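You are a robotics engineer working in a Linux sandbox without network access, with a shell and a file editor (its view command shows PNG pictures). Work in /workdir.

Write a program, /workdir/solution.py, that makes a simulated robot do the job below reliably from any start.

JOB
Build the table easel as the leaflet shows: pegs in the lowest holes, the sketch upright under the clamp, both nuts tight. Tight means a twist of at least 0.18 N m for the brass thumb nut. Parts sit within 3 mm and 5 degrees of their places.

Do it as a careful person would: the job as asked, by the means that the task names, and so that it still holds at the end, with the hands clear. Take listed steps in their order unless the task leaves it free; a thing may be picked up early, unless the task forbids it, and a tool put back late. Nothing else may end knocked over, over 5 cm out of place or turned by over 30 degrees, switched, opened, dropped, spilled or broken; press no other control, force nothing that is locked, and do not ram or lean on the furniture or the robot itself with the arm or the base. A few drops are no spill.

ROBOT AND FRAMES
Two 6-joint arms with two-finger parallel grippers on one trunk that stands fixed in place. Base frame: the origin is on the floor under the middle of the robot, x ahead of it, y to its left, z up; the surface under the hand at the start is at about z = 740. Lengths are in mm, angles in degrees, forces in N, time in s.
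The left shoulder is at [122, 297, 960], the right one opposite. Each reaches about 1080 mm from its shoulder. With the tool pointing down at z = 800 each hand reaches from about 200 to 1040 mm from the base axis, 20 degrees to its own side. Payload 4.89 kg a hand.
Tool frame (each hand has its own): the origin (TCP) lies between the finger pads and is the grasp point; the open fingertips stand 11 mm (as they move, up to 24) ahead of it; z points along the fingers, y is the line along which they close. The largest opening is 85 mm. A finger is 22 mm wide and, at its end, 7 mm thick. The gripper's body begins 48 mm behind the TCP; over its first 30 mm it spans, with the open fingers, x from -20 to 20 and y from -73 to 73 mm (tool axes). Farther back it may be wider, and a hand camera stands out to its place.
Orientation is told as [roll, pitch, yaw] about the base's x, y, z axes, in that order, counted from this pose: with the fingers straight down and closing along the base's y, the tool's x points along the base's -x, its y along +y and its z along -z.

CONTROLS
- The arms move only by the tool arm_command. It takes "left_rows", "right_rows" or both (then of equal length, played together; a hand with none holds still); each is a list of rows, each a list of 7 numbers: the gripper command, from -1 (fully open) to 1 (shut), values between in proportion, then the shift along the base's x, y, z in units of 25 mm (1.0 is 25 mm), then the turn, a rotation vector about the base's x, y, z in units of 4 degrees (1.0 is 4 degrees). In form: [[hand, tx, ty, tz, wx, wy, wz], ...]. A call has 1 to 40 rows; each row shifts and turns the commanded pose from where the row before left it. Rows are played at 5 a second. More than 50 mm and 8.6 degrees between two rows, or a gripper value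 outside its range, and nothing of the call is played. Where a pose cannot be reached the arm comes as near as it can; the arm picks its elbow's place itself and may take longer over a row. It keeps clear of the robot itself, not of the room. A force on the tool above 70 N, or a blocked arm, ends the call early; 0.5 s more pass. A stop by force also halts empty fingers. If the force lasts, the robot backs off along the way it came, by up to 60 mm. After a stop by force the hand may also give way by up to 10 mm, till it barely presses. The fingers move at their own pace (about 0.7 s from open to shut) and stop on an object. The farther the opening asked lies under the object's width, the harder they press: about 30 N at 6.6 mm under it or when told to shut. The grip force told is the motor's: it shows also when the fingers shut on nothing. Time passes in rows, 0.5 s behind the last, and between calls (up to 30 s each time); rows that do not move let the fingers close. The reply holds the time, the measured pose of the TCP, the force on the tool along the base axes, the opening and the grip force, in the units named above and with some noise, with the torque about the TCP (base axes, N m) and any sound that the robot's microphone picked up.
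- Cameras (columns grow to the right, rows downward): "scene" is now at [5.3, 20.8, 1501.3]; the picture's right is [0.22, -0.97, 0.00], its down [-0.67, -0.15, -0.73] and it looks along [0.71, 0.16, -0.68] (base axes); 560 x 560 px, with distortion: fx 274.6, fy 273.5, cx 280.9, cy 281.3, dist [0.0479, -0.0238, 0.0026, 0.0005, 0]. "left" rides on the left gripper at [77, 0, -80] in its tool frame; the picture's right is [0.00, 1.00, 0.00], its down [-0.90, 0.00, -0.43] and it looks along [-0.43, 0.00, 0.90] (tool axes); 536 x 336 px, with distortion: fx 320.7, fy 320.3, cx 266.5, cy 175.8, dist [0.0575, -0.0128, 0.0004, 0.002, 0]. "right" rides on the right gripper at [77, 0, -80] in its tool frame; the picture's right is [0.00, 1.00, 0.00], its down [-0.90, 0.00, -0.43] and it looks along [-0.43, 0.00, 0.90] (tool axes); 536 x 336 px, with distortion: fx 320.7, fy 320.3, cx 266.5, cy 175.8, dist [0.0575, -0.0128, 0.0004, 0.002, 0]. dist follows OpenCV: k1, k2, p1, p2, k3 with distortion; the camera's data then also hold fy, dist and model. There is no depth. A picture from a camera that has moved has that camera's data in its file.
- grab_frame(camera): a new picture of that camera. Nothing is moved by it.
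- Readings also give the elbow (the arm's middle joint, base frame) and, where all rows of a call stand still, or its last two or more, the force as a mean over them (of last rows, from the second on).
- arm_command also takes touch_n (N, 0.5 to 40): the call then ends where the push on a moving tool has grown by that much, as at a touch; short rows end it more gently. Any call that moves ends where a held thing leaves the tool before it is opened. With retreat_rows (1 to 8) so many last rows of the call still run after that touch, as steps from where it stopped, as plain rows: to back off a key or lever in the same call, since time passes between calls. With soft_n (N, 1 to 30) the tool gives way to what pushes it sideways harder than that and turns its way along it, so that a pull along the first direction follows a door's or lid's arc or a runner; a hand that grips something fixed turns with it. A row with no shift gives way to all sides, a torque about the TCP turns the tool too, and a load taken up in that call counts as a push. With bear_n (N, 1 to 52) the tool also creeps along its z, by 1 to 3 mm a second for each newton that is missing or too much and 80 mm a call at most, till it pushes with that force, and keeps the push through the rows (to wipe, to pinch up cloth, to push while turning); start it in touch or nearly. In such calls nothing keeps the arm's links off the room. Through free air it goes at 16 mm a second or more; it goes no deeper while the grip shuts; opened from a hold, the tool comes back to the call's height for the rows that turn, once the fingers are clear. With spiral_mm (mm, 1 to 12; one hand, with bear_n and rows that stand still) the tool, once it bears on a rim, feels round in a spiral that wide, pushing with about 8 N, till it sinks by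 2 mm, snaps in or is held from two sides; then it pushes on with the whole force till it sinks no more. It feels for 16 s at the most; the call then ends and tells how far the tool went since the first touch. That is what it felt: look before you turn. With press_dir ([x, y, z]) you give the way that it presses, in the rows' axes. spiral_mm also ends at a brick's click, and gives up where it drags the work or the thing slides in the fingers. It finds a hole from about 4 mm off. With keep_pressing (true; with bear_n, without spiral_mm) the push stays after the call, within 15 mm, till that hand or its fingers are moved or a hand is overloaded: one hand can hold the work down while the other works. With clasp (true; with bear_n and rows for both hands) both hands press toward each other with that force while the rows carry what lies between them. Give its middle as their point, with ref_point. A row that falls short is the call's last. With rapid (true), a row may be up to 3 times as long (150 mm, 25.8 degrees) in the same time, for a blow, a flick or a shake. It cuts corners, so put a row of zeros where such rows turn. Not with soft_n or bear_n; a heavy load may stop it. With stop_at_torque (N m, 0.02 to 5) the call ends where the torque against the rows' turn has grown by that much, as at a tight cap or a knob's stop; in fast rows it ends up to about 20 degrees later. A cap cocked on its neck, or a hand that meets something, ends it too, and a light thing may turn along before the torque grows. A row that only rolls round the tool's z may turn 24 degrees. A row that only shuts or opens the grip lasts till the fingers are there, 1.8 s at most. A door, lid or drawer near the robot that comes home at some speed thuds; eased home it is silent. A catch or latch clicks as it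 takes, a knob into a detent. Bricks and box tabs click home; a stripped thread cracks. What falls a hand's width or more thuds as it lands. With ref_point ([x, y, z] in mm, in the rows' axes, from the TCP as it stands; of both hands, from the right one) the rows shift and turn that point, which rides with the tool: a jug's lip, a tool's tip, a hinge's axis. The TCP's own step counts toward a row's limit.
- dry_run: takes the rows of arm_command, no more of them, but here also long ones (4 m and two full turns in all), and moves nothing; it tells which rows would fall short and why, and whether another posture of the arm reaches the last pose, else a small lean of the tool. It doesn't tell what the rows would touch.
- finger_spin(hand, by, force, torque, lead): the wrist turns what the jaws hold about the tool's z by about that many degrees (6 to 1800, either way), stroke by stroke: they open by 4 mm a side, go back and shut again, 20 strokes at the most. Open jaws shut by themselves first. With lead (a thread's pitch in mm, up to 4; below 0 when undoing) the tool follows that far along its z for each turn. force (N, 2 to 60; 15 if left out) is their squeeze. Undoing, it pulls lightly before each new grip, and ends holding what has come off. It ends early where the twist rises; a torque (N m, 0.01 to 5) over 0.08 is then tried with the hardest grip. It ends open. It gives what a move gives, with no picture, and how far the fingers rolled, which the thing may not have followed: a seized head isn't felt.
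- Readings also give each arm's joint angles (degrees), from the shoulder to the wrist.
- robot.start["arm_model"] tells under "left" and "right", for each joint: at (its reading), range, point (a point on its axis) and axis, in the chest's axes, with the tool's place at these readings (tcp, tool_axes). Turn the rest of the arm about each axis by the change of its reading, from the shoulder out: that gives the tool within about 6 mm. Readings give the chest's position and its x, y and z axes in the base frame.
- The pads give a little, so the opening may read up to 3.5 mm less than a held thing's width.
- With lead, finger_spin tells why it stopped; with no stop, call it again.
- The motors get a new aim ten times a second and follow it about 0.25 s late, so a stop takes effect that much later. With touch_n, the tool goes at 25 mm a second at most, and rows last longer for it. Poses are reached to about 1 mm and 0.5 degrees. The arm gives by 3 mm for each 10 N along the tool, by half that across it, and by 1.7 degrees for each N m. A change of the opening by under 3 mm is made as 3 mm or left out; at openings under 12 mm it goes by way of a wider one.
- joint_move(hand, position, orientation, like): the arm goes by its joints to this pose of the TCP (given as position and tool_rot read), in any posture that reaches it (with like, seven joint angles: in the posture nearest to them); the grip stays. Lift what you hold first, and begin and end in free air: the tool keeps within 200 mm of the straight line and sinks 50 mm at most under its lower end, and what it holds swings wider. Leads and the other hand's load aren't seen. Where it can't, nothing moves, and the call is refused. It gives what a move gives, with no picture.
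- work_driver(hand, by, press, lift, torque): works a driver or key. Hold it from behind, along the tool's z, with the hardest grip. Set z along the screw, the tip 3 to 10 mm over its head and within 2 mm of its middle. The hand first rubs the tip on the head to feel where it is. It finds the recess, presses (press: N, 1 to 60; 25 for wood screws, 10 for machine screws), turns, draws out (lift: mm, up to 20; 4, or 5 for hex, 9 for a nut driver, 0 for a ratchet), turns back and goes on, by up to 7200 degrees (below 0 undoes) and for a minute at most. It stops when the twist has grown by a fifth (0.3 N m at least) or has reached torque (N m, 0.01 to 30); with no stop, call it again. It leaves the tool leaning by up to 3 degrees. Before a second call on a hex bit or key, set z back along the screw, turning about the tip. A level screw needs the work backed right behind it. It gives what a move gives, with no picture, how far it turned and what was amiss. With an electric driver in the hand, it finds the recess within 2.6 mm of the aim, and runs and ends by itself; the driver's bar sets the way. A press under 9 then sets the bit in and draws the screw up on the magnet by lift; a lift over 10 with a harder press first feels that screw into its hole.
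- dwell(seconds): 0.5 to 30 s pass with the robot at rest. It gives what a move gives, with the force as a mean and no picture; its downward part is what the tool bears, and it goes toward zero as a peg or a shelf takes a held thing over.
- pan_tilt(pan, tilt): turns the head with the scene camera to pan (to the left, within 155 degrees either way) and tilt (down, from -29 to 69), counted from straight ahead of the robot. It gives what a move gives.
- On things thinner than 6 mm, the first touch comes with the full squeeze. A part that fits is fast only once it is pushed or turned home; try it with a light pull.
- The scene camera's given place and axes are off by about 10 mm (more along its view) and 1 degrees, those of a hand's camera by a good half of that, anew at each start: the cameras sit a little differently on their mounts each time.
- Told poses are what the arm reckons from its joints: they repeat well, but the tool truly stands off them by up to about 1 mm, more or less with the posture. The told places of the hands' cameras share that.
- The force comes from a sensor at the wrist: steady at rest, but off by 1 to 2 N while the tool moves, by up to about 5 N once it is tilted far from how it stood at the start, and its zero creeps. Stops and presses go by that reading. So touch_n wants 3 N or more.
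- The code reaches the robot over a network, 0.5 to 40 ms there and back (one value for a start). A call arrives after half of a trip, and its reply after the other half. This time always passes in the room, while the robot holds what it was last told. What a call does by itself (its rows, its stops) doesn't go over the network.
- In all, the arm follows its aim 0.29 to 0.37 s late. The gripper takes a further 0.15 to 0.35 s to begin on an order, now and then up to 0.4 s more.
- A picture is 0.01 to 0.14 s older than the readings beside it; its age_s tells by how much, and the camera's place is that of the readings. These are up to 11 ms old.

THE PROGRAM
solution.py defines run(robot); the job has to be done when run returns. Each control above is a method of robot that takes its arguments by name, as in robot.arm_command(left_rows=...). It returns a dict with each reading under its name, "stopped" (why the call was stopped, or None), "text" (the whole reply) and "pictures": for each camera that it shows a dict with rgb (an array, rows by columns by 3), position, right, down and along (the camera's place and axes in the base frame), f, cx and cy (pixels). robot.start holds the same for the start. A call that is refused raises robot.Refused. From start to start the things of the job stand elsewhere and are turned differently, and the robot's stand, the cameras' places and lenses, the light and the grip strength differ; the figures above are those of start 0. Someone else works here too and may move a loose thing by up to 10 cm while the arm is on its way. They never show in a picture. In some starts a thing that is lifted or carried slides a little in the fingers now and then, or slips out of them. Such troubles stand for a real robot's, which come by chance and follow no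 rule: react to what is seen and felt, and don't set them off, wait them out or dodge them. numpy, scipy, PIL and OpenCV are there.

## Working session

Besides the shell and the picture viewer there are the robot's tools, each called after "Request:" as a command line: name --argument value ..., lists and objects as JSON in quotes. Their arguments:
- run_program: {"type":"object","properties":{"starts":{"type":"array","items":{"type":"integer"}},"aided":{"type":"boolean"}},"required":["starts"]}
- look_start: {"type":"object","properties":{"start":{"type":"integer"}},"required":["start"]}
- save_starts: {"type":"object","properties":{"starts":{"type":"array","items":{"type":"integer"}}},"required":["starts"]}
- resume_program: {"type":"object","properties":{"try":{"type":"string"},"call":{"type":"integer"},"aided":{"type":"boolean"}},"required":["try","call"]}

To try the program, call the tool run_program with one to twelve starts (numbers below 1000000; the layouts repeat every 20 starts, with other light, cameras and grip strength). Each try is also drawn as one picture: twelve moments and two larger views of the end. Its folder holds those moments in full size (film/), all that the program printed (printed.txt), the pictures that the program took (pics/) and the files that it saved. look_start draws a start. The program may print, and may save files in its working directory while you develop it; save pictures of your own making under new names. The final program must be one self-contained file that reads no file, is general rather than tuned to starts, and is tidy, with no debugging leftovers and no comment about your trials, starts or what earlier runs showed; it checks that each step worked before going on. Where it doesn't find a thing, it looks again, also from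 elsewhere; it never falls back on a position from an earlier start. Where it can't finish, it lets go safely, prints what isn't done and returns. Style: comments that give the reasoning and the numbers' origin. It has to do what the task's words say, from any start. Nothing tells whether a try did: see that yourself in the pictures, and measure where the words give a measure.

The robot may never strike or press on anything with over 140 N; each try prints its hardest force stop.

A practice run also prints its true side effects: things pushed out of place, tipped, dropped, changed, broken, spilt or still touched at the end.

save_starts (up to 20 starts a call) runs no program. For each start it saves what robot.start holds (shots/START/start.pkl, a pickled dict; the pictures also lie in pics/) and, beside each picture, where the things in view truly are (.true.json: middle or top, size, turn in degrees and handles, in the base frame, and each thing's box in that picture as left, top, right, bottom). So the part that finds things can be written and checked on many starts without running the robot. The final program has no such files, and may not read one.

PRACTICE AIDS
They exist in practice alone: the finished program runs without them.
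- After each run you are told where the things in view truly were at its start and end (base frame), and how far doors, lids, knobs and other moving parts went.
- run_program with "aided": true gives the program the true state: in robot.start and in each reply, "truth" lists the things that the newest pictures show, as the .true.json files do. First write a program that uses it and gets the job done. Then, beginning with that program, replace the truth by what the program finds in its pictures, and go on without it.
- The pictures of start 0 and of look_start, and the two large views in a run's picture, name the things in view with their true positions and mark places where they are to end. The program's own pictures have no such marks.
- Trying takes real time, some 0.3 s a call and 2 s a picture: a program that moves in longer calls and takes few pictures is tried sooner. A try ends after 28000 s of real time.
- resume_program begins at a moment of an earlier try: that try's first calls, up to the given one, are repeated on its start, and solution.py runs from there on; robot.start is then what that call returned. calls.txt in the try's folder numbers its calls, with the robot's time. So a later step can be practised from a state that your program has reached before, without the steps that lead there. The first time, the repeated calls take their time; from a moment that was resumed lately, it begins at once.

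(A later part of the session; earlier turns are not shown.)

Request:
resume_program --try "006_start34" --call 62

```text
start 34: the program ran to its end; ended at 167 s after 71 calls; force stops 0; side effects: none; picture: runs/007_start34/film.png
truly, at the start (base frame, mm): easel base middle [650.0, 87.0, 770.0], turned -92.0 degrees; canvas ledge middle [590.0, 346.0, 749.0], turned -88.0 degrees; sketched canvas middle [666.0, -290.0, 811.0], turned -109.0 degrees; canvas clamp middle [675.0, 341.0, 749.0], turned -100.0 degrees; top rail middle [761.0, 340.0, 746.0], turned -96.0 degrees; steel water cup middle [472.0, 29.0, 765.0], turned -60.0 degrees; easel upright middle [452.0, 242.0, 748.0], turned 11.0 degrees; ledge peg middle [813.0, -24.0, 764.0], turned -92.0 degrees; brass washer middle [500.0, -222.0, 769.0], turned -93.0 degrees; easel upright middle [526.0, 317.0, 748.0], turned -3.0 degrees; ledge peg middle [866.0, -50.0, 764.0], turned 180.0 degrees; brass washer middle [497.0, -277.0, 769.0], turned -93.0 degrees; brass thumb nut middle [489.0, -351.0, 767.0], turned -93.0 degrees; brass thumb nut middle [545.0, -354.0, 767.0], turned -93.0 degrees; small parts block middle [520.0, -293.0, 754.0], turned -93.0 degrees; canvas holder middle [666.0, -290.0, 755.0], turned -109.0 degrees
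truly, at the end (base frame, mm): easel base middle [650.0, 87.0, 770.0], turned -92.0 degrees; canvas ledge middle [590.0, 346.0, 749.0], turned -88.0 degrees; sketched canvas middle [666.0, -290.0, 811.0], turned -109.0 degrees; canvas clamp middle [675.0, 341.0, 749.0], turned -100.0 degrees; top rail middle [761.0, 340.0, 746.0], turned -96.0 degrees; steel water cup middle [472.0, 29.0, 765.0], turned -60.0 degrees; easel upright middle [700.0, 145.0, 888.0], turned -92.0 degrees; ledge peg middle [813.0, -24.0, 764.0], turned -92.0 degrees; brass washer middle [500.0, -222.0, 769.0], turned -93.0 degrees; easel upright middle [695.0, 25.0, 888.0], turned -92.0 degrees; ledge peg middle [866.0, -50.0, 764.0], turned 180.0 degrees; brass washer middle [497.0, -277.0, 769.0], turned -93.0 degrees; brass thumb nut middle [545.0, -354.0, 767.0], turned -93.0 degrees
  -179.67  -58.69  -64.55  -81.07] [-0.38  1.3   0.67] [-0.05 -0.11  0.03]  
   fit [-0.11 -0.21 -0.76 -0.32  0.13  0.3 ] sd [0.73 0.77 1.41 0.35 0.35 0.71] n 150 ok 0.99
-3 [  45.17  -81.34 -176.56  -58.67  -64.72  -80.86] [-0.62  1.86 -0.12] [-0.07  0.    0.05]  
0 [  45.35  -80.68 -174.71  -58.67  -64.72  -80.86] [-0.74  1.28 -0.84] [-0.07  0.1   0.04]  
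2 [  45.25  -81.29 -172.58  -58.67  -64.72  -80.86] [-0.14  0.66 -0.78] [0.02 0.07 0.02]  
   fit [ 0.89  0.38 -0.   -0.    0.    0.  ] sd [0.94 0.44 0.3  0.   0.   0.  ] n 54 ok 0.59
shut t 140.4 [ 612.3  132.  1098. ] F [-0.7  0.5  0.9] T [-0.05 -0.14  0.04] w 0.0 32.1 None []
   fit [0. 0. 0. 0. 0. 0.] sd [2.  0.5 2.  0.5 3.  0.5] n 0 ok nan
   fit [-0.04 -0.17  0.08 -0.72 -0.15 -0.01] sd [0.53 0.79 1.62 0.49 0.25 0.98] n 110 ok 0.87
22 [ 188.86  -43.99 -191.14  -48.4   -78.39  -95.87] [-0.21  0.13 -0.17] [0.   0.01 0.02]  
18 [ 189.12  -44.47 -195.4   -48.45  -78.23  -96.09] [-0.28  0.71  0.56] [-0.02 -0.06  0.03]  
16 [ 189.07  -43.71 -197.68  -48.45  -78.1   -96.22] [-0.39  0.96  0.3 ] [-0.04 -0.04  0.03]  
14 [ 188.71  -43.91 -200.24  -48.44  -77.98  -96.35] [-0.4   0.88  0.19] [-0.03 -0.02  0.03]  
12 [ 188.71  -43.91 -200.24  -48.44  -77.98  -96.35] [-0.6   0.7   0.06] [-0.06 -0.01  0.05]  
10 [ 189.33  -44.09 -201.92  -48.5   -77.94  -96.43] [-0.68  1.    0.63] [-0.08 -0.09  0.03]  
8 [ 189.37  -44.73 -203.37  -48.5   -77.94  -96.43] [-0.29  1.04  0.42] [-0.04 -0.07  0.02]  
6 [ 189.31  -45.35 -205.81  -48.49  -77.82  -96.56] [-0.18  0.43  0.4 ] [ 0.   -0.07  0.03]  
4 [ 188.27  -45.   -209.04  -48.61  -77.6   -96.7 ] [-0.93  1.19 -0.34] [-0.11  0.04  0.04]  
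2 [ 188.27  -45.02 -208.94  -48.61  -77.6   -96.7 ] [-0.83  0.89 -0.4 ] [-0.1   0.05  0.04]  
0 [ 188.3   -45.62 -210.59  -48.61  -77.6   -96.7 ] [-0.8   1.08  0.24] [-0.1  -0.03  0.05]  
-2 [ 189.55  -45.53 -211.65  -48.61  -77.6   -96.7 ] [-0.73  0.21 -0.54] [-0.08  0.08  0.04]  
-4 [ 189.29  -45.74 -214.11  -48.6   -77.47  -96.83] [-0.42  0.96 -0.21] [-0.05  0.04  0.04]  
-6 [ 189.29  -45.74 -214.11  -48.6   -77.47  -96.83] [-0.72  0.97 -0.29] [-0.08  0.04  0.04]  
   fit [ 0.03 -0.25  0.31 -0.29 -0.03  0.01] sd [0.51 1.09 1.75 0.47 0.22 0.99] n 129 ok 0.87
-3 [ 190.    -45.47 -210.45  -48.54  -77.64  -96.62] [-0.82  1.87 -0.21] [-0.09  0.03  0.02]  
0 [ 189.76  -46.25 -207.31  -48.61  -77.6   -96.7 ] [-0.89  0.94  0.43] [-0.08 -0.06  0.04]  
2 [ 189.86  -45.91 -205.32  -48.61  -77.6   -96.7 ] [-0.73  0.79 -0.42] [-0.06  0.06  0.03]
```

```bash
cd /workdir/dev; sed -n 1,8p ../runs/007_start34/printed.txt; python3 -c "
from mont import *
d='../runs/007_start34/'
mont([d+f'b{k}_{n}.png' for k in (0,1) for n in 'pre front'.split()],'../m0.png',4,.35)
"; cat ../runs/007_start34/calls.txt | sed -n 60,80p
```

```text
calib [ 0.3  -0.54  5.51 -0.74 -0.51  0.21 -2.76 -0.12  1.69 -0.41] [0.34 0.52 0.27 0.06 0.06 0.09 0.09 0.09 0.31 0.1 ] [np.float64(0.94), np.float64(0.75), np.float64(0.96), np.float64(0.95), np.float64(0.9)]
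   fit [ 0.21 -2.   -0.01  0.    0.    0.  ] sd [0.63 0.39 0.3  0.   0.   0.  ] n 78 ok 0.95
shut t 108.7 [ 643.5  119.6 1053. ] F [0.9 0.4 1. ] T [-0.04  0.08  0.03] w 0.0 31.8 None []
solution.py:627: RuntimeWarning: Mean of empty slice.
  m=np.concatenate([t.miss for t in tr]); print('   fit',x,'sd',np.sqrt(np.diag(cov)),'n',len(m),'ok %.2f'%(abs(m)<1).mean())
numpy/_core/_methods.py:144: RuntimeWarning: invalid value encountered in scalar divide
  ret = ret.dtype.type(ret / rcount)
   fit [0. 0. 0. 0. 0. 0.] sd [2.  0.5 2.  0.5 3.  0.5] n 0 ok nan
60 85.0 s arm_command
61 85.0 s grab_frame
62 88.3 s arm_command
63 90.7 s arm_command
64 92.9 s arm_command
65 92.9 s grab_frame
66 96.2 s arm_command
67 96.2 s grab_frame
68 99.4 s arm_command
69 99.4 s grab_frame
70 102.0 s arm_command
71 102.0 s grab_frame
72 104.3 s arm_command
73 104.3 s grab_frame
74 105.8 s arm_command
75 105.8 s grab_frame
76 106.7 s arm_command
77 108.7 s arm_command
78 109.5 s arm_command
79 109.5 s grab_frame
80 110.4 s arm_command
```

View /workdir/m0.png

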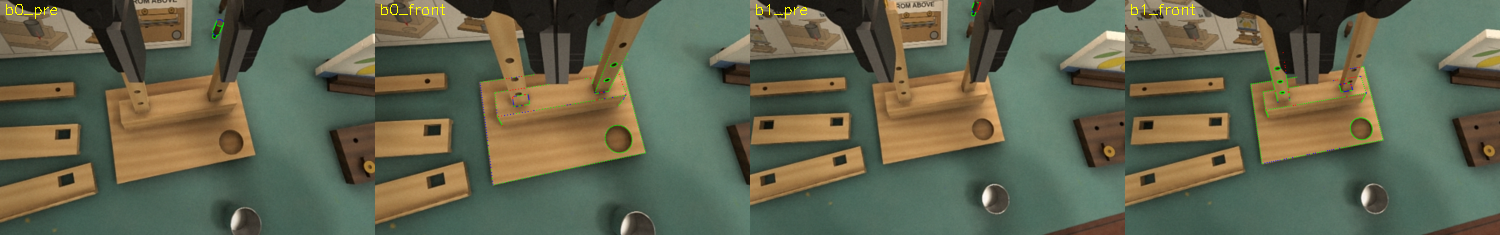

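```bash
cd /workdir/dev; python3 - <<'E'
s=open('p5_arm.py').read()
old=s[s.index('    def play(self'):s.index('    def line(self')]
new='''    def play(self, poses, **options):
        """Run through the poses; returns why the arm stopped early, or None."""
        for i in range(0, len(poses), 40):
            chunk = poses[i:i + 40]
            reply = self.read(self.robot.arm_command(**{self.side + "_rows": self.rows(chunk)}, **options))
            self.aim = chunk[-1]
            # A push bends the arm by up to 0.3 mm a newton; any more is a shortfall.
            off, askew = gap(self.aim, self.pose)
            short = off > 6 + 0.35 * np.linalg.norm(self.force) or askew > 4
            if reply["stopped"] or short or "bear_n" in options:
                self.aim = self.pose
            if reply["stopped"] or (short and "bear_n" not in options):
                return reply["stopped"] or "the arm fell short"
        return None

'''
open('p5_arm.py','w').write(s.replace(old,new))
E
cat > p6_room.py <<'E'


# ---------------------------------------------------------------------------
# What stands where, and ways for an arm between those things.
# ---------------------------------------------------------------------------
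class Thing:
    def __init__(self, kind, pose, shape=None):
        self.kind, self.pose = kind, pose
        self.shape = shape or SHAPES[kind]
        self.held = None        # its pose in the tool frame while it is carried
        self.place = None       # its pose in the base's frame once it is built in

    def solids(self):
        return placed(self.shape, self.pose)

    def hull(self):
        """Points on its solids' edges, in its own frame, at most 15 mm apart."""
        points = []
        for pose, half in self.shape.solids:
            grid = [np.linspace(-h, h, 2 + int(h / 7.5)) for h in half]
            cloud = np.array(list(itertools.product(*grid)))
            points.append(apply(pose, cloud[(np.abs(cloud) > half - 1e-6).sum(1) >= 2]))
        return np.vstack(points)


class Obstacles:
    """Boxes and the table top, for measuring how near an arm comes to them."""

    def __init__(self, solids, table):
        solids = solids or [(shift(), np.zeros(3))]
        self.back = np.array([inv(pose) for pose, _ in solids])
        self.half = np.array([half for _, half in solids])
        self.table = table

    def distance(self, balls):
        local = np.einsum("mij,nj->nmi", self.back[:, :3, :3], balls[:, :3]) + self.back[:, :3, 3]
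        out = np.abs(local) - self.half
        signed = np.linalg.norm(np.maximum(out, 0), axis=2) + np.minimum(out.max(2), 0)
        return (signed.min(1) - balls[:, 3]).min()

    def height(self, balls):
        return (balls[:, 2] - balls[:, 3]).min() - self.table


class Room:
    def __init__(self, robot):
        self.arms = [Arm(robot, "left"), Arm(robot, "right")]
        self.table = 740.0      # as the task tells it, until the cameras have measured it
        self.things = []

    def other(self, arm):
        return self.arms[arm is self.arms[0]]

    def solids(self, but=()):
        return [s for t in self.things if t not in but and t.held is None for s in t.solids()]

    def obstacles(self, arm, but=(), beside=True):
        solids = self.solids(but)
        other = self.other(arm)
        posture = other.posture(other.pose)
        if beside and posture:
            balls = other.balls(other.pose, other.width, posture[1])
            solids += [(shift(*b[:3]), np.full(3, b[3] + 10)) for b in balls if b[3] > 19]
        return Obstacles(solids, self.table)

    def room_along(self, arm, poses, obstacles, width=None, load=None, table=True, enough=-np.inf):
        """The least clearance along the poses; -inf where the arm cannot follow them.
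        load: points that ride along, in the tool frame."""
        least, last = np.inf, None
        for T in poses:
            posture = arm.posture(T)
            if posture is None or arm.slack(posture[0]) < 3:
                return -np.inf
            if last is not None and np.abs(posture[0] - last).max() > 60:     # across a joint's stop
                return -np.inf
            last = posture[0]
            balls = arm.balls(T, max(arm.width, arm.opening) if width is None else width, posture[1])
            if load is not None:
                balls = np.vstack([balls, np.c_[apply(T, load), np.zeros(len(load))]])
            least = min(least, obstacles.distance(balls), obstacles.height(balls) if table else np.inf)
            if least < enough:
                break
        return least

    def route(self, arm, goal, but=(), start=None):
        """Poses that lead to the goal clear of everything: straight if that is free, else
        lifted, else by way of the open air in front of the arm's shoulder."""
        start = arm.aim if start is None else start
        obstacles = self.obstacles(arm, but)
        load = None if arm.load is None else apply(arm.load.held, arm.load.hull())
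        ends = [self.room_along(arm, [T], obstacles, load=load) for T in (start, goal)]
        if ends[1] < 0:
            return None

        def raised(T):
            return [moved(T, (0, 0, dz)) for dz in (0, 60, 130, 210, 300) if dz == 0 or T[2, 3] + dz < self.table + 520]

        hubs = [None]
        for x, y, z in ((520, 250, 400), (520, 0, 420), (480, 380, 250), (650, 250, 480), (400, 200, 300)):
            for T in (start, goal, DOWN):
                hubs.append(T.copy())
                hubs[-1][:3, 3] = x, arm.sign * y, self.table + z
        ways = [[T for T in (start, a, hub, b, goal) if T is not None]
                for a in raised(start) for b in raised(goal) for hub in hubs]
        ways.sort(key=lambda w: np.linalg.norm(np.diff([T[:3, 3] for T in w], axis=0), axis=1).sum() + 150 * len(w))
        legs = {}

        def leg(A, B, margin):
            """25 mm is kept in the open; next to an end, nearly what the end itself has."""
            for T, room in zip((start, goal), ends):
                if np.allclose(A, T) or np.allclose(B, T):
                    margin = min(margin, room - 2)
            key = A.tobytes(), B.tobytes(), margin
            if key not in legs:
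                legs[key] = [] if np.allclose(A, B) else None
                for spin in (0, 1, -1) if legs[key] is None else ():
                    poses = between(A, B, 20, 6, spin)
                    if self.room_along(arm, [A] + poses, obstacles, load=load, enough=margin) >= margin:
                        legs[key] = between(A, B, 40, 8, spin)
                        break
            return legs[key]

        for margin in (25, 10):
            for way in ways:
                poses = []
                for A, B in zip(way, way[1:]):
                    part = leg(A, B, margin)
                    if part is None:
                        break
                    poses += part + part[-1:]       # a row's rest keeps the corner from being cut
                else:
                    return poses or [goal]
        return None

    def travel(self, arm, goal, but=()):
        poses = self.route(arm, goal, but)
        if poses is None:
            raise Trouble("no free way for the %s arm" % arm.side)
        stopped = arm.play(poses)
        if stopped:
            raise Trouble("the %s arm stopped on its way: %s" % (arm.side, stopped))
E
cat >> x_common.py <<'E'
def room34(robot):
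    W=Room(robot); W.arms[0].mount=FIXL
    def add(k,T,sh=None): t=Thing(k,T,sh); W.things.append(t); return t
    W.base=add('base',shift(649.93,87.17,740)@rz(-92.42))
    W.ups=[add('upright',W.base.pose@FEET@shift(s*SPAN)) for s in (1,-1)]
    W.pegs=[add('peg',shift(813,-24,740)),add('peg',shift(866,-50,740))]
    W.ledge=add('ledge',shift(590,346,740)@rz(-88.2)@shift(0,9,0))
    W.clamp=add('clamp',shift(675,341,746)@rz(-99.7)@shift(0,9,0))
    W.rail=add('rail',shift(761,340,740)@rz(-96.6))
    W.canvas=add('canvas',shift(666,-290,748)@rz(-109))
    W.block=add('block',shift(520,-293,740)@rz(-93.2))
    W.cup=add('cup',shift(472,29,740))
    W.washers=[add('washer',shift(500,-222,768)),add('washer',shift(497,-277,768))]
    W.nuts=[add('nut',shift(489,-351,760)),add('nut',shift(545,-354,760))]
    add('leaflet',shift(916,231,873)@rz(-95)@rx(-32)@shift(0,0,-156),plain_shape((425,6,312)))
    return W
def grab(a,t): a.load=t; t.held=inv(a.pose)@t.pose
def drop(a): a.load.pose=a.pose@a.load.held; a.load.held=None; a.load=None
E
cat > x2.py <<'E'
def run(robot):
    W=room34(robot); L,R=W.arms
    base=W.base.pose; US=SHAPES['upright']; PS=SHAPES['peg']
    scr=W.solids([W.base])
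    c=apply(base,(0,0,30)); V=[]
    for o,d in [((0,0,0),400),((0,-25,70),330),((0,-30,0),280),((0,-10,-45),360),((0,25,0),420),((0,10,100),400),((0,10,-90),400)]:
        try: W.travel(R,lookat(R,c,P((0,0,0),o),d)); V.append(R.look()); V[-1].tones=None; pickle.dump(V[-1].__dict__,open('cal%d.pkl'%len(V),'wb')); V[-1]=R.look()
        except Trouble as e: print(o,e)
    at=lambda x: base@twist(np.r_[x[6:9],0,0,x[9]])
    x,cov,tr=adjust([(v,SHAPES['base'],scr,None) for v in V],lambda x:[inv(v.told@twist(x[:6]))@at(x) for v in V],[6,6,8,1,1,1,10,10,2,3],(20,14,8,4,2.5))
    print('calib',x,np.sqrt(np.diag(cov)),np.array([(abs(t.miss)<1).mean() for t in tr])); R.mount=twist(x[:6]); base=at(x)
    ups=[base@FEET@shift(s*SPAN) for s in (1,-1)]
    s=c=np.sqrt(.5)
    G=axes((0,-s,-c),(0,-c,s),(0,9*s,44))
    for k,peg in enumerate(W.pegs):
        R.opening=40
        obs=W.obstacles(R,[peg])
        sc={y:W.room_along(R,[peg.pose@rz(y)@G@shift(0,0,-d) for d in (70,35,0)],obs,40,table=False) for y in range(0,360,20)}
        print({y:round(v) for y,v in sc.items() if v>-1e9}); yaw=max(sc,key=sc.get)
        Pg=peg.pose@rz(yaw)
        W.travel(R,Pg@G@shift(0,0,-70))
        v=R.look(); Pg=fit1([v],PS,Pg,Pg,[5,5,.3,1e-3,1e-3,1e-3]); cv2.imwrite(f'b{k}_pre.png',draw(v,[(PS,Pg)]))
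        R.line(Pg@G); R.jaws(0); show(R,'shut'); peg.pose=Pg; grab(R,peg); H=peg.held
        R.line(moved(R.aim,(0,0,60)))
        v=R.look(); H=inv(R.pose)@fit1([v],PS,R.pose@H,R.pose@shift(0,0,9),[2,.5,2,.5,3,.5]); cv2.imwrite(f'b{k}_lift.png',draw(v,[(PS,R.pose@H)]))
        U=ups[k]; goal=U@shift(0,8,LOW_HOLE)@rx(90)
        W.travel(R,goal@shift(0,-13,40)@inv(H))
        v=R.look(); U=fit1([v],US,U,U,[1,1,2,1,1,1],placed(PS,R.pose@H)+placed(SHAPES['base'],base)); cv2.imwrite(f'b{k}_front.png',draw(v,[(PS,R.pose@H),(US,U),(SHAPES['base'],base)]))
        goal=U@shift(0,8,LOW_HOLE)@rx(90)
        h=creep(R,goal,H,(22,18,16,14,12,10,8,6,4,2,0,-2,-4,-6),20)
        v=R.look(); U=fit1([v],US,U,U,[3,3,2,1,1,1],placed(PS,R.pose@H)+placed(SHAPES['base'],base)); cv2.imwrite(f'b{k}_in.png',draw(v,[(PS,R.pose@H),(US,U),(SHAPES['base'],base)]))
        creep(R,goal,H,(h+3,h+6))
        R.jaws(35); drop(R); R.line(R.aim@shift(0,0,-60))
        v=snap(R,f'b{k}_out',[(PS,goal),(US,U),(SHAPES['base'],base)])
    W.travel(R,P((480,-450,1100),(0,0,0)))
E
python3 build.py x_common.py x2.py
```

```text
853 lines
```

Request:
resume_program --try "006_start34" --call 62

```text
start 34: the program ran to its end; ended at 196 s after 75 calls; force stops 0; side effects: none; picture: runs/008_start34/film.png
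truly, at the start (base frame, mm): easel base middle [650.0, 87.0, 770.0], turned -92.0 degrees; canvas ledge middle [590.0, 346.0, 749.0], turned -88.0 degrees; sketched canvas middle [666.0, -290.0, 811.0], turned -109.0 degrees; canvas clamp middle [675.0, 341.0, 749.0], turned -100.0 degrees; top rail middle [761.0, 340.0, 746.0], turned -96.0 degrees; steel water cup middle [472.0, 29.0, 765.0], turned -60.0 degrees; easel upright middle [452.0, 242.0, 748.0], turned 11.0 degrees; ledge peg middle [813.0, -24.0, 764.0], turned -92.0 degrees; brass washer middle [500.0, -222.0, 769.0], turned -93.0 degrees; easel upright middle [526.0, 317.0, 748.0], turned -3.0 degrees; ledge peg middle [866.0, -50.0, 764.0], turned 180.0 degrees; brass washer middle [497.0, -277.0, 769.0], turned -93.0 degrees; brass thumb nut middle [489.0, -351.0, 767.0], turned -93.0 degrees; brass thumb nut middle [545.0, -354.0, 767.0], turned -93.0 degrees; small parts block middle [520.0, -293.0, 754.0], turned -93.0 degrees; canvas holder middle [666.0, -290.0, 755.0], turned -109.0 degrees
truly, at the end (base frame, mm): easel base middle [669.0, 86.0, 770.0], turned -92.0 degrees; canvas ledge middle [590.0, 346.0, 749.0], turned -88.0 degrees; sketched canvas middle [666.0, -290.0, 811.0], turned -109.0 degrees; canvas clamp middle [675.0, 341.0, 749.0], turned -100.0 degrees; top rail middle [761.0, 340.0, 746.0], turned -96.0 degrees; steel water cup middle [472.0, 29.0, 765.0], turned -60.0 degrees; easel upright middle [718.0, 144.0, 888.0], turned -92.0 degrees; ledge peg middle [608.0, 35.0, 767.0], turned -97.0 degrees; brass washer middle [500.0, -222.0, 769.0], turned -93.0 degrees; easel upright middle [714.0, 25.0, 888.0], turned -92.0 degrees; ledge peg middle [632.0,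 151.0, 767.0], turned 119.0 degrees; brass washer middle [497.0, -277.0, 769.0], turned -93.0 degrees; brass thumb nut middle [489.0, -351.0, 767.0], turned -93.0 degrees; brass thumb nut middle [545.0, -354.0, 767.0], turned -93.0 degrees; small parts block middle [520.0, -293.0, 754.0], turned -93.0 degrees; canvas holder middle [666.0, -290.0, 755.0], turned -109.0 degrees
87  3.88 -0.1   0.05  0.11] [ 1.37 -1.04  6.96] [ 0.16 -0.4   0.1 ]  
0 [ 0.99  2.49  2.07 -0.1   0.05  0.11] [ 1.72 -0.88  6.06] [ 0.15 -0.31  0.08]  
-2 [ 1.25  2.52 -0.5  -0.    0.05  0.11] [2.11 0.57 5.89] [ 0.22 -0.17  0.13]  
-4 [ 1.15  2.46 -2.44 -0.    0.05  0.11] [2.32 0.15 6.  ] [ 0.23 -0.23  0.15]  
-6 [ 1.22  3.16 -4.15  0.   -0.02  0.18] [ 1.92 -0.46  6.02] [ 0.19 -0.25  0.13]  
   fit [ 1.12  0.16 -0.   -0.01  0.1   0.02] sd [0.88 2.79 2.   1.   0.97 1.  ] n 6 ok 0.33
-3 [ 1.37  1.75 -3.47 -0.1  -0.02  0.18] [ 1.86 -1.3   0.99] [ 0.21 -0.19  0.15]  
0 [ 1.34  1.19 -0.31 -0.1  -0.02  0.18] [ 1.32 -2.25  0.04] [ 0.17 -0.19  0.11]  
{40: -34, 60: -49, 80: -18, 120: -41, 140: -32, 160: -8, 180: 48, 200: 61}
   fit [-3.23  0.14  0.02  0.   -0.   -0.  ] sd [0.12 0.24 0.3  0.   0.   0.  ] n 64 ok 0.95
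shut t 160.1 [871.9 -56.7 785.8] F [0.7 1.7 1.1] T [-0.15  0.08  0.04] w 13.7 38.8 None []
   fit [-0.72 -0.01 -0.22 -0.    0.08 -0.  ] sd [1.21 0.44 1.37 0.5  2.93 0.5 ] n 11 ok 0.36
   fit [ 0.19 -0.02  0.64 -0.    0.22  0.03] sd [0.79 1.   0.54 1.   0.69 1.  ] n 16 ok 0.38
22 [ 1.15  1.35 21.91 -0.18  0.1   0.33] [ 1.96 -1.53  0.64] [ 0.23 -0.18  0.14]  
18 [ 0.85  1.12 18.02 -0.18  0.1   0.33] [ 1.57 -1.17  0.93] [ 0.17 -0.19  0.1 ]  
16 [ 0.63  1.6  15.88 -0.18  0.1   0.33] [ 2.07 -1.46  0.85] [ 0.23 -0.2   0.15]  
14 [ 0.32  0.88 13.64 -0.18  0.1   0.33] [ 1.82 -1.03  0.13] [ 0.21 -0.09  0.13]  
12 [ 1.53  1.3  11.82 -0.18  0.1   0.33] [ 1.16 -1.46  0.8 ] [ 0.12 -0.2   0.06]  
10 [ 1.51  1.51  9.51 -0.18  0.1   0.33] [ 1.47 -1.39  1.  ] [ 0.16 -0.2   0.07]  
8 [ 1.23  2.05  8.84 -0.28  0.03  0.4 ] [ 2.27 -1.15  4.86] [ 0.18 -0.18  0.07]  
6 [ 0.5   2.53  7.71 -0.18  0.1   0.33] [ 2.85 -0.06  6.75] [ 0.21 -0.3   0.11]  
4 [ 0.79  2.98  5.74 -0.18  0.1   0.33] [2.31 0.37 6.04] [ 0.25 -0.22  0.17]  
2 [ 0.47  2.51  3.24 -0.18  0.1   0.33] [1.02 0.12 6.27] [ 0.19 -0.23  0.14]  
0 [ 0.86  2.66  1.21 -0.18  0.1   0.33] [1.8  0.29 5.85] [ 0.25 -0.2   0.18]  
-2 [ 0.4   2.97  0.07 -0.18  0.1   0.33] [ 1.71 -0.12  5.89] [ 0.29 -0.24  0.22]  
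-4 [ 0.76  2.73 -2.64 -0.18  0.1   0.33] [ 1.71 -0.02  5.9 ] [ 0.23 -0.22  0.16]  
-6 [ 0.94  3.41 -4.76 -0.18  0.1   0.33] [1.61 0.06 6.02] [ 0.22 -0.22  0.16]  
   fit [-2.05  0.09 -0.01 -0.04 -0.6  -0.03] sd [0.67 2.89 2.   1.   0.5  1.  ] n 10 ok 0.50
-3 [ 0.92  2.19 -3.55 -0.18  0.1   0.33] [ 2.28 -0.74  1.37] [ 0.27 -0.19  0.17]  
0 [ 1.27  1.88 -0.68 -0.18  0.1   0.33] [ 1.81 -1.39 -0.14] [ 0.22 -0.1   0.12]
```

```bash
cd /workdir/dev; sed -n 1,20p ../runs/008_start34/printed.txt; python3 -c "
from mont import *
d='../runs/008_start34/'
mont([d+f'b{k}_{n}.png' for k in (0,1) for n in 'pre front out'.split()],'../m0.png',3,.5)
"
```

```text
(0, 25, 0) no free way for the right arm
calib [ 0.26  2.35  4.12 -0.47 -0.49  0.43 -2.78  0.05  3.5  -0.61] [0.35 0.59 0.33 0.07 0.05 0.09 0.06 0.06 0.37 0.1 ] [0.94 0.82 0.93 0.93 0.93 0.9 ]
{20: -50, 40: -30, 60: -37, 80: -26, 120: -8, 140: -31, 160: -14, 180: 3, 200: 1}
   fit [-2.95 -1.54  0.02  0.   -0.   -0.  ] sd [0.12 0.25 0.3  0.   0.   0.  ] n 64 ok 0.91
shut t 117.7 [815.1 -30.2 785.1] F [ 0.3  0.9 -0.5] T [-0.01  0.1  -0.04] w 13.7 38.6 None []
   fit [-1.03  0.02 -0.96  0.    0.45  0.  ] sd [1.24 0.34 1.34 0.5  2.92 0.5 ] n 12 ok 0.50
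   fit [-0.15  0.03  0.15 -0.04 -0.2  -0.01] sd [0.78 1.   0.38 0.99 0.63 1.  ] n 24 ok 0.54
22 [ 1.66  0.72 22.98 -0.1  -0.02  0.18] [ 1.38 -2.04  1.19] [ 0.17 -0.28  0.08]  
18 [ 1.04  0.35 18.78 -0.1  -0.02  0.18] [ 1.19 -0.78  1.53] [ 0.13 -0.18  0.08]  
16 [ 1.24  0.58 16.88 -0.1  -0.02  0.18] [ 2.65 -1.16  0.77] [ 0.3  -0.17  0.2 ]  
14 [ 1.14  0.91 15.01 -0.1  -0.02  0.18] [ 2.04 -1.33  0.57] [ 0.24 -0.16  0.16]  
12 [ 1.82  0.71 12.7  -0.1  -0.02  0.18] [ 2.18 -1.45  1.25] [ 0.25 -0.24  0.15]  
10 [ 1.48  0.77 11.94 -0.2  -0.02  0.19] [ 2.97 -1.19  4.92] [ 0.29 -0.17  0.18]  
8 [ 0.88  1.77 10.19 -0.1  -0.02  0.18] [2.74 0.06 6.47] [ 0.23 -0.28  0.14]  
6 [ 1.29  2.04  9.19 -0.1   0.15  0.13] [1.98 0.15 7.14] [ 0.27 -0.29  0.19]  
4 [ 0.83  2.38  6.61 -0.    0.05  0.11] [ 1.93 -0.03  8.13] [ 0.14 -0.45  0.07]  
2 [ 1.19  1.87  3.88 -0.1   0.05  0.11] [ 1.37 -1.04  6.96] [ 0.16 -0.4   0.1 ]  
0 [ 0.99  2.49  2.07 -0.1   0.05  0.11] [ 1.72 -0.88  6.06] [ 0.15 -0.31  0.08]  
-2 [ 1.25  2.52 -0.5  -0.    0.05  0.11] [2.11 0.57 5.89] [ 0.22 -0.17  0.13]  
-4 [ 1.15  2.46 -2.44 -0.    0.05  0.11] [2.32 0.15 6.  ] [ 0.23 -0.23  0.15]  
```

View /workdir/m0.png

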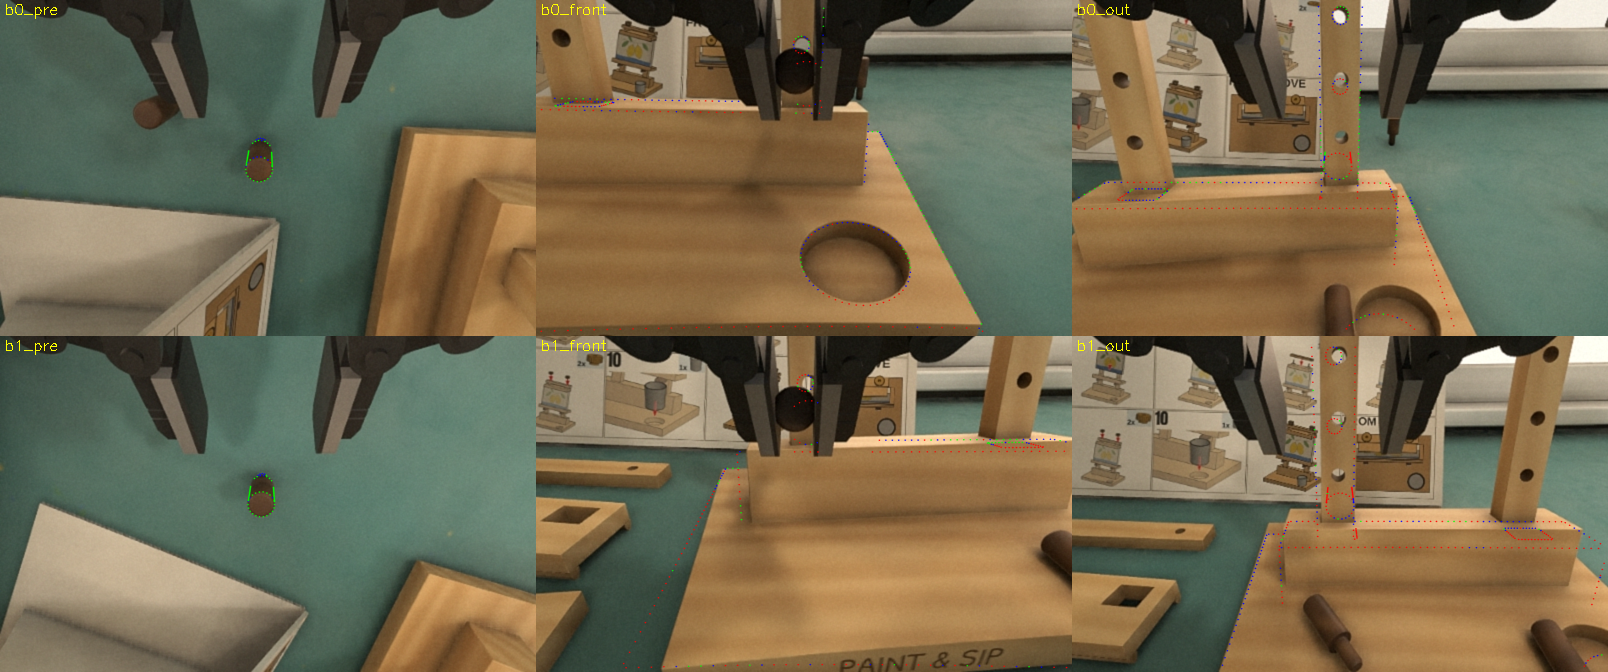

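```bash
cd /workdir/dev; cat > t_cal.py <<'E'
import pickle,types
exec(open('../solution.py').read())
V=[]
for i in range(1,7):
    d=pickle.load(open(f'../runs/008_start34/cal{i}.pkl','rb'))
    v=View(dict(rgb=d['rgb'],f=d['f'][0],fy=d['f'][1],cx=d['c'][0],cy=d['c'][1],dist=d['dist'],position=d['told'][:3,3],right=d['told'][:3,0],down=d['told'][:3,1],along=d['told'][:3,2])); v.blind=d['blind']; v.tool=d['tool']; V.append(v)
    print(untwist(inv(CAMERA)@inv(v.tool)@v.told))
print(v.f,v.c,v.dist)
W=room34(types.SimpleNamespace(start=pickle.load(open('../shots/14/start.pkl','rb'))))
M=twist([0.26,2.35,4.12,-0.47,-0.49,0.43])
ths=[W.base,W.ledge,W.clamp,W.rail,W.block]+W.ups
for v in V:
    v.pose=v.told@M
    x,cov,tr=adjust([(v,t.shape,W.solids([t]),None) for t in ths],lambda x:[inv(v.told@M@twist(x))@t.pose for t in ths],[10,10,10,2,2,2],(8,6,4,2.5,2.5))
    m=np.concatenate([t.miss for t in tr]);ok=abs(m)<1
    T=v.told@M@twist(x)
    print(untwist(M@twist(x)),'world',T[:3,3]-v.told[:3,3],np.sqrt(np.diag(cov))[:3],ok.mean().round(2),m[ok].std().round(2))
E
python3 t_cal.py
```

```text
[ 2.04  0.59 -1.43 -0.06  0.06  0.08]
[ 0.85  2.19  0.63 -0.14 -0.01  0.01]
[ 1.98  0.98 -0.56  0.01  0.01  0.06]
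[ 1.64 -0.47 -1.8  -0.01  0.04  0.07]
[-0.31  2.4  -0.72 -0.05 -0.02  0.05]
[-0.52 -1.91 -1.81  0.01  0.06  0.03]
[320.7 320.3] [266.5 175.8] [ 0.06 -0.01  0.    0.    0.  ]
[-2.91 -4.01  7.08 -1.16 -0.38 -0.14] world [-0.59 -2.94 -8.11] [0.32 0.63 0.25] 0.9 0.32
[-0.38 -3.39  6.35 -0.6  -0.54 -0.58] world [ 1.33  2.42 -6.65] [0.23 0.32 0.28] 0.89 0.4
[-2.76 -2.37  5.18 -0.97 -0.27  0.04] world [ 2.93 -2.76 -4.89] [0.45 0.33 0.17] 0.89 0.4
[-6.18 -2.81  7.67 -1.25  0.23  0.15] world [-2.85 -5.91 -7.86] [0.38 0.73 0.2 ] 0.9 0.35
[ 3.65  1.71  7.07 -0.09 -0.83 -0.39] world [-4.21  2.81 -6.37] [0.24 0.17 0.28] 0.9 0.39
[-9.82  0.51  8.57 -0.96  0.89  0.2 ] world [-9.81 -2.8  -8.12] [0.34 0.2  0.27] 0.88 0.34
```

```bash
cd /workdir/dev; python3 - <<'E'
s=open('t_cal.py').read()
s=s[:s.index('for v in V:\n    v.pose')].replace("    print(untwist(inv(CAMERA)@inv(v.tool)@v.told))","    print(v.told[:3,3]-(v.tool@CAMERA)[:3,3], rotvec_of(v.told@inv(v.tool@CAMERA)), v.tool[:3,3])")
s+='''
for name in ('told','tool'):
  for world in (1e-3,5):
    C=lambda v: v.told if name=='told' else v.tool@CAMERA
    for v in V: v.pose=C(v)@M
    S=[(v,t) for v in V for t in ths]
    x,cov,tr=adjust([(v,t.shape,W.solids([t]),None) for v,t in S],lambda x:[inv(twist(x[6:])@C(v)@M@twist(x[:6]))@t.pose for v,t in S],[10,10,10,2,2,2,world,world,world,1e-4,1e-4,world/5],(8,6,4,2.5,2.5))
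    m=np.concatenate([t.miss for t in tr]);ok=abs(m)<1
    print(name,untwist(M@twist(x[:6])),'world',apply(twist(x[6:]),(650,0,740))-(650,0,740),x[11].round(2),ok.mean().round(2),m[ok].std().round(2))
for i in range(0,20,2):
    st=pickle.load(open(f'../shots/{i}/start.pkl','rb')); r=types.SimpleNamespace(start=st)
    print(i,*[np.r_[View(st['pictures'][h]).told[:3,3]-(Arm(r,h).pose@CAMERA)[:3,3],Arm(r,h).tool[:3,3]-Arm(r,h).pose[:3,3]] for h in ('left','right')])
'''
open('t_cal2.py','w').write(s)
E
python3 t_cal2.py
```

```text
[-0.08  2.05  1.53] [ 0.09 -0.06 -0.05] [ 554.2   86.7 1050.1]
[-0.17  2.06  1.28] [ 0.13 -0.04 -0.01] [597.  -54.9 940.5]
[0.08 1.98 1.12] [ 0.05  0.01 -0.03] [525.5  86.8 898.1]
[0.16 2.17 1.19] [ 0.05 -0.06 -0.03] [565.  170.8 997.5]
[-0.08  2.15  1.33] [ 0.04  0.01 -0.06] [ 656.5   41.4 1064.1]
[-0.52  2.32  1.24] [ 0.01 -0.07 -0.01] [ 649.7  129.8 1064.5]
[320.7 320.3] [266.5 175.8] [ 0.06 -0.01  0.    0.    0.  ]
told [-8.3   3.4   8.85 -0.11  0.68  0.02] world [-0. -0.  0.] -0.0 0.54 0.51
told [ 1.59  5.03  2.74 -0.21 -0.66  0.28] world [ 0.3  -2.73 -4.81] 0.46 0.76 0.44
tool [-1.68 -1.18  5.88 -0.9  -0.18 -0.01] world [-0. -0.  0.] -0.0 0.72 0.46
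tool [ 0.25  2.2   3.96 -0.54 -0.46  0.43] world [ 0.54 -0.36 -2.  ] 0.49 0.78 0.44
0 [ 0.56 -0.17 -0.73  0.2   0.   -0.2 ] [-1.2  1.2  1.2  0.2  0.  -0.1]
2 [-0.1  0.6 -0.5 -0.2  0.1 -0.1] [-0.6 -2.   1.2 -0.2  0.1 -0.1]
4 [-0.2 -0.8 -0.4  0.  -0.3 -0.2] [ 1.46  1.43  1.37 -0.1  -0.3  -0.1 ]
6 [-0.2  0.1 -0.7  0.  -0.3 -0.1] [ 1.46 -1.13  0.97 -0.2  -0.2  -0.1 ]
8 [ 0.7  0.  -0.7  0.1  0.1 -0.3] [-1.7  0.8  1.1  0.2 -0.1 -0.2]
10 [-0.6 -0.4 -0.4 -0.2  0.   0. ] [ 1.9  0.1  1.3 -0.1 -0.1  0. ]
12 [ 0.1  0.2 -0.4  0.3 -0.1 -0.1] [-0.3 -1.4  1.   0.   0.1  0. ]
14 [ 0.  -0.7 -0.5  0.1 -0.2  0.1] [ 0.76  1.06  0.87  0.   -0.1   0.3 ]
16 [ 0.4  0.5 -0.3  0.   0.2 -0. ] [-1.7 -0.4  0.9 -0.1  0.1 -0.2]
18 [-0.2   0.43 -0.3  -0.1   0.    0.2 ] [ 0.7 -1.4  1.1 -0.1  0.2  0.2]
```

```bash
cd /workdir/dev; python3 - <<'E'
s=open('t_cal2.py').read()
s=s[:s.index("for name in ('told'")].replace("    print(v.told[:3,3]-","    (v.told[:3,3]-")
s+='''
ths=[W.base,W.ledge,W.clamp,W.rail]
for name in ('told','tool'):
  for wob in (1e-4,1):
    C=lambda v: v.told if name=='told' else v.tool@CAMERA
    for v in V: v.pose=C(v)@M
    S=[(i,j) for i in range(len(V)) for j in range(len(ths))]
    def ps(x):
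        Ts=[shift(0,0,x[6])@t.pose@twist([x[7+3*j],x[8+3*j],0,0,0,x[9+3*j]]) for j,t in enumerate(ths)]
        Cs=[inv(C(v)@M@twist(x[:6])@twist(x[19+6*i:25+6*i])) for i,v in enumerate(V)]
        return [Cs[i]@Ts[j] for i,j in S]
    x,cov,tr=adjust([(V[i],ths[j].shape,W.solids([ths[j]]),None) for i,j in S],ps,[10,10,10,2,2,2,5]+[5,5,2]*4+[wob,wob,wob,wob/5,wob/5,wob/5]*len(V),(12,8,6,4,2.5,2.5))
    m=np.concatenate([t.miss for t in tr]);ok=abs(m)<1
    print(name,untwist(M@twist(x[:6])),x[6:19],ok.mean().round(2),m[ok].std().round(2))
    if wob==1: print(x[19:].reshape(-1,6))
from mont import mont
for i,v in enumerate(V): v.pose=C(v)@M@twist(x[:6])
Ts=[shift(0,0,x[6])@t.pose@twist([x[7+3*j],x[8+3*j],0,0,0,x[9+3*j]]) for j,t in enumerate(ths)]
mont([draw(v,[(t.shape,T) for t,T in zip(ths,Ts)]) for v in V],'../m0.png',3,.55)
'''
open('t_cal3.py','w').write(s)
E
python3 t_cal3.py
```

```text
[320.7 320.3] [266.5 175.8] [ 0.06 -0.01  0.    0.    0.  ]
told [ 0.25  2.73  4.05 -0.42 -0.5   0.71] [ 3.55 -2.87  0.06 -0.91 -3.55  4.18 -0.65 -2.95  3.45 -0.79 -1.67  3.3  -0.87] 0.89 0.4
told [-2.33  1.02  4.94 -0.67 -0.16  0.14] [ 3.16 -1.8   0.37 -0.19 -1.76  1.54 -0.13 -1.66  1.07 -0.25 -1.52  0.89 -0.29] 0.93 0.31
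[[-0.14 -0.03  0.04 -0.02 -0.07 -0.04]
 [-0.14 -0.18  0.59  0.21 -0.03  0.  ]
 [ 0.27  0.04 -0.67 -0.15 -0.01  0.1 ]
 [-0.17  0.27 -0.41 -0.11  0.03  0.04]
 [-0.03 -0.35  0.19  0.13  0.06 -0.1 ]
 [ 0.18  0.23  0.27 -0.07  0.04 -0.01]]
tool [-0.87  2.3   4.21 -0.51 -0.32  0.57] [ 2.16 -0.39  0.04 -0.63 -0.94  2.81 -0.42 -0.41  2.54 -0.57  0.54  2.15 -0.62] 0.91 0.38
tool [-2.42  0.79  5.04 -0.72 -0.13  0.16] [ 1.73  0.32  0.42 -0.16  0.37  1.29 -0.1   0.44  1.24 -0.22  0.55  0.96 -0.25] 0.93 0.31
[[-0.09  0.06 -0.2  -0.04 -0.05 -0.02]
 [-0.09 -0.06  0.51  0.14 -0.03 -0.02]
 [ 0.18  0.   -0.58 -0.1  -0.03  0.11]
 [-0.06  0.27 -0.29 -0.08  0.06  0.06]
 [-0.04 -0.25  0.23  0.12  0.04 -0.1 ]
 [ 0.08 -0.03  0.34 -0.04  0.02 -0.04]]
```

```bash
cd /workdir/dev
cat > m4.py <<'E'
exec(open('meas.py').read()); exec(open('p5_arm.py').read())
from mont import mont
print({(p['f'],p['fy'],p['cx'],p['cy']) for i in range(6) for p in [pickle.load(open(f'../shots/{i}/start.pkl','rb'))['pictures']['left']]})
fix=pickle.load(open('fixL.pkl','rb'))
ws=[85.3,64.4,42.5,21.2]
V=[load('fing_%d'%round(w),'../runs/005_start34/') for w in ws]
ims=[]
for v,w in zip(V,ws):
    v.blind[:]=False; v.told=CAMERA.copy(); v.pose=v.told@fix
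    def pads(d,w=w):
        s=Shape()
        for side in (-1,1): s.box((d['w'],d['t'],37),shift(d['x'],side*(w/2+d['g']+d['t']/2)+d['y'],tip_reach(w)+d['z']-18.5),skip=('-z',))
        return s
    D=dict(w=22,t=7,x=0,g=0,y=0,z=0)
    it=[[pads,np.eye(4),[v],()]]
    _,D=fitdims(it,D,list(D),fix,calib=False,reaches=(5,3,2.5))
    im=draw(v,[(pads(D),np.eye(4))],5); u=int(v.project([0,w/2+5,15])[0,0])
    ims.append(np.clip(im[200*5:,(u-45)*5:(u+45)*5]*1.6,0,255).astype(np.uint8))
mont(ims,'../m0.png',4,.85)
E
python3 m4.py | grep -v '^\['
```

```text
{(320.7, 320.3, 266.5, 175.8)}
rms 0.4218673418898593 inl 0.7424242424242424 fix [  0.34   2.63 -10.26   0.18   0.12   0.08]
{'w': '22.08(0.91)', 't': '6.62(0.35)', 'x': '0.25(2.88)', 'g': '0.30(1.57)', 'y': '0.59(0.08)', 'z': '0.09(3.70)'}
rms 0.25296944552748485 inl 0.8235294117647058 fix [  0.34   2.63 -10.26   0.18   0.12   0.08]
{'w': '22.07(0.92)', 't': '6.62(0.32)', 'x': '0.22(2.84)', 'g': '0.20(1.17)', 'y': '0.60(0.07)', 'z': '0.11(3.88)'}
rms 0.43117631179530613 inl 0.9285714285714286 fix [  0.34   2.63 -10.26   0.18   0.12   0.08]
{'w': '22.36(1.05)', 't': '6.79(0.31)', 'x': '-1.28(2.85)', 'g': '0.47(0.78)', 'y': '0.61(0.07)', 'z': '-1.05(3.97)'}
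rms 0.30862672618191167 inl 0.9523809523809523 fix [  0.34   2.63 -10.26   0.18   0.12   0.08]
{'w': '21.50(4.60)', 't': '6.84(0.32)', 'x': '-1.00(3.09)', 'g': '0.34(0.44)', 'y': '0.63(0.09)', 'z': '-0.62(4.37)'}
```

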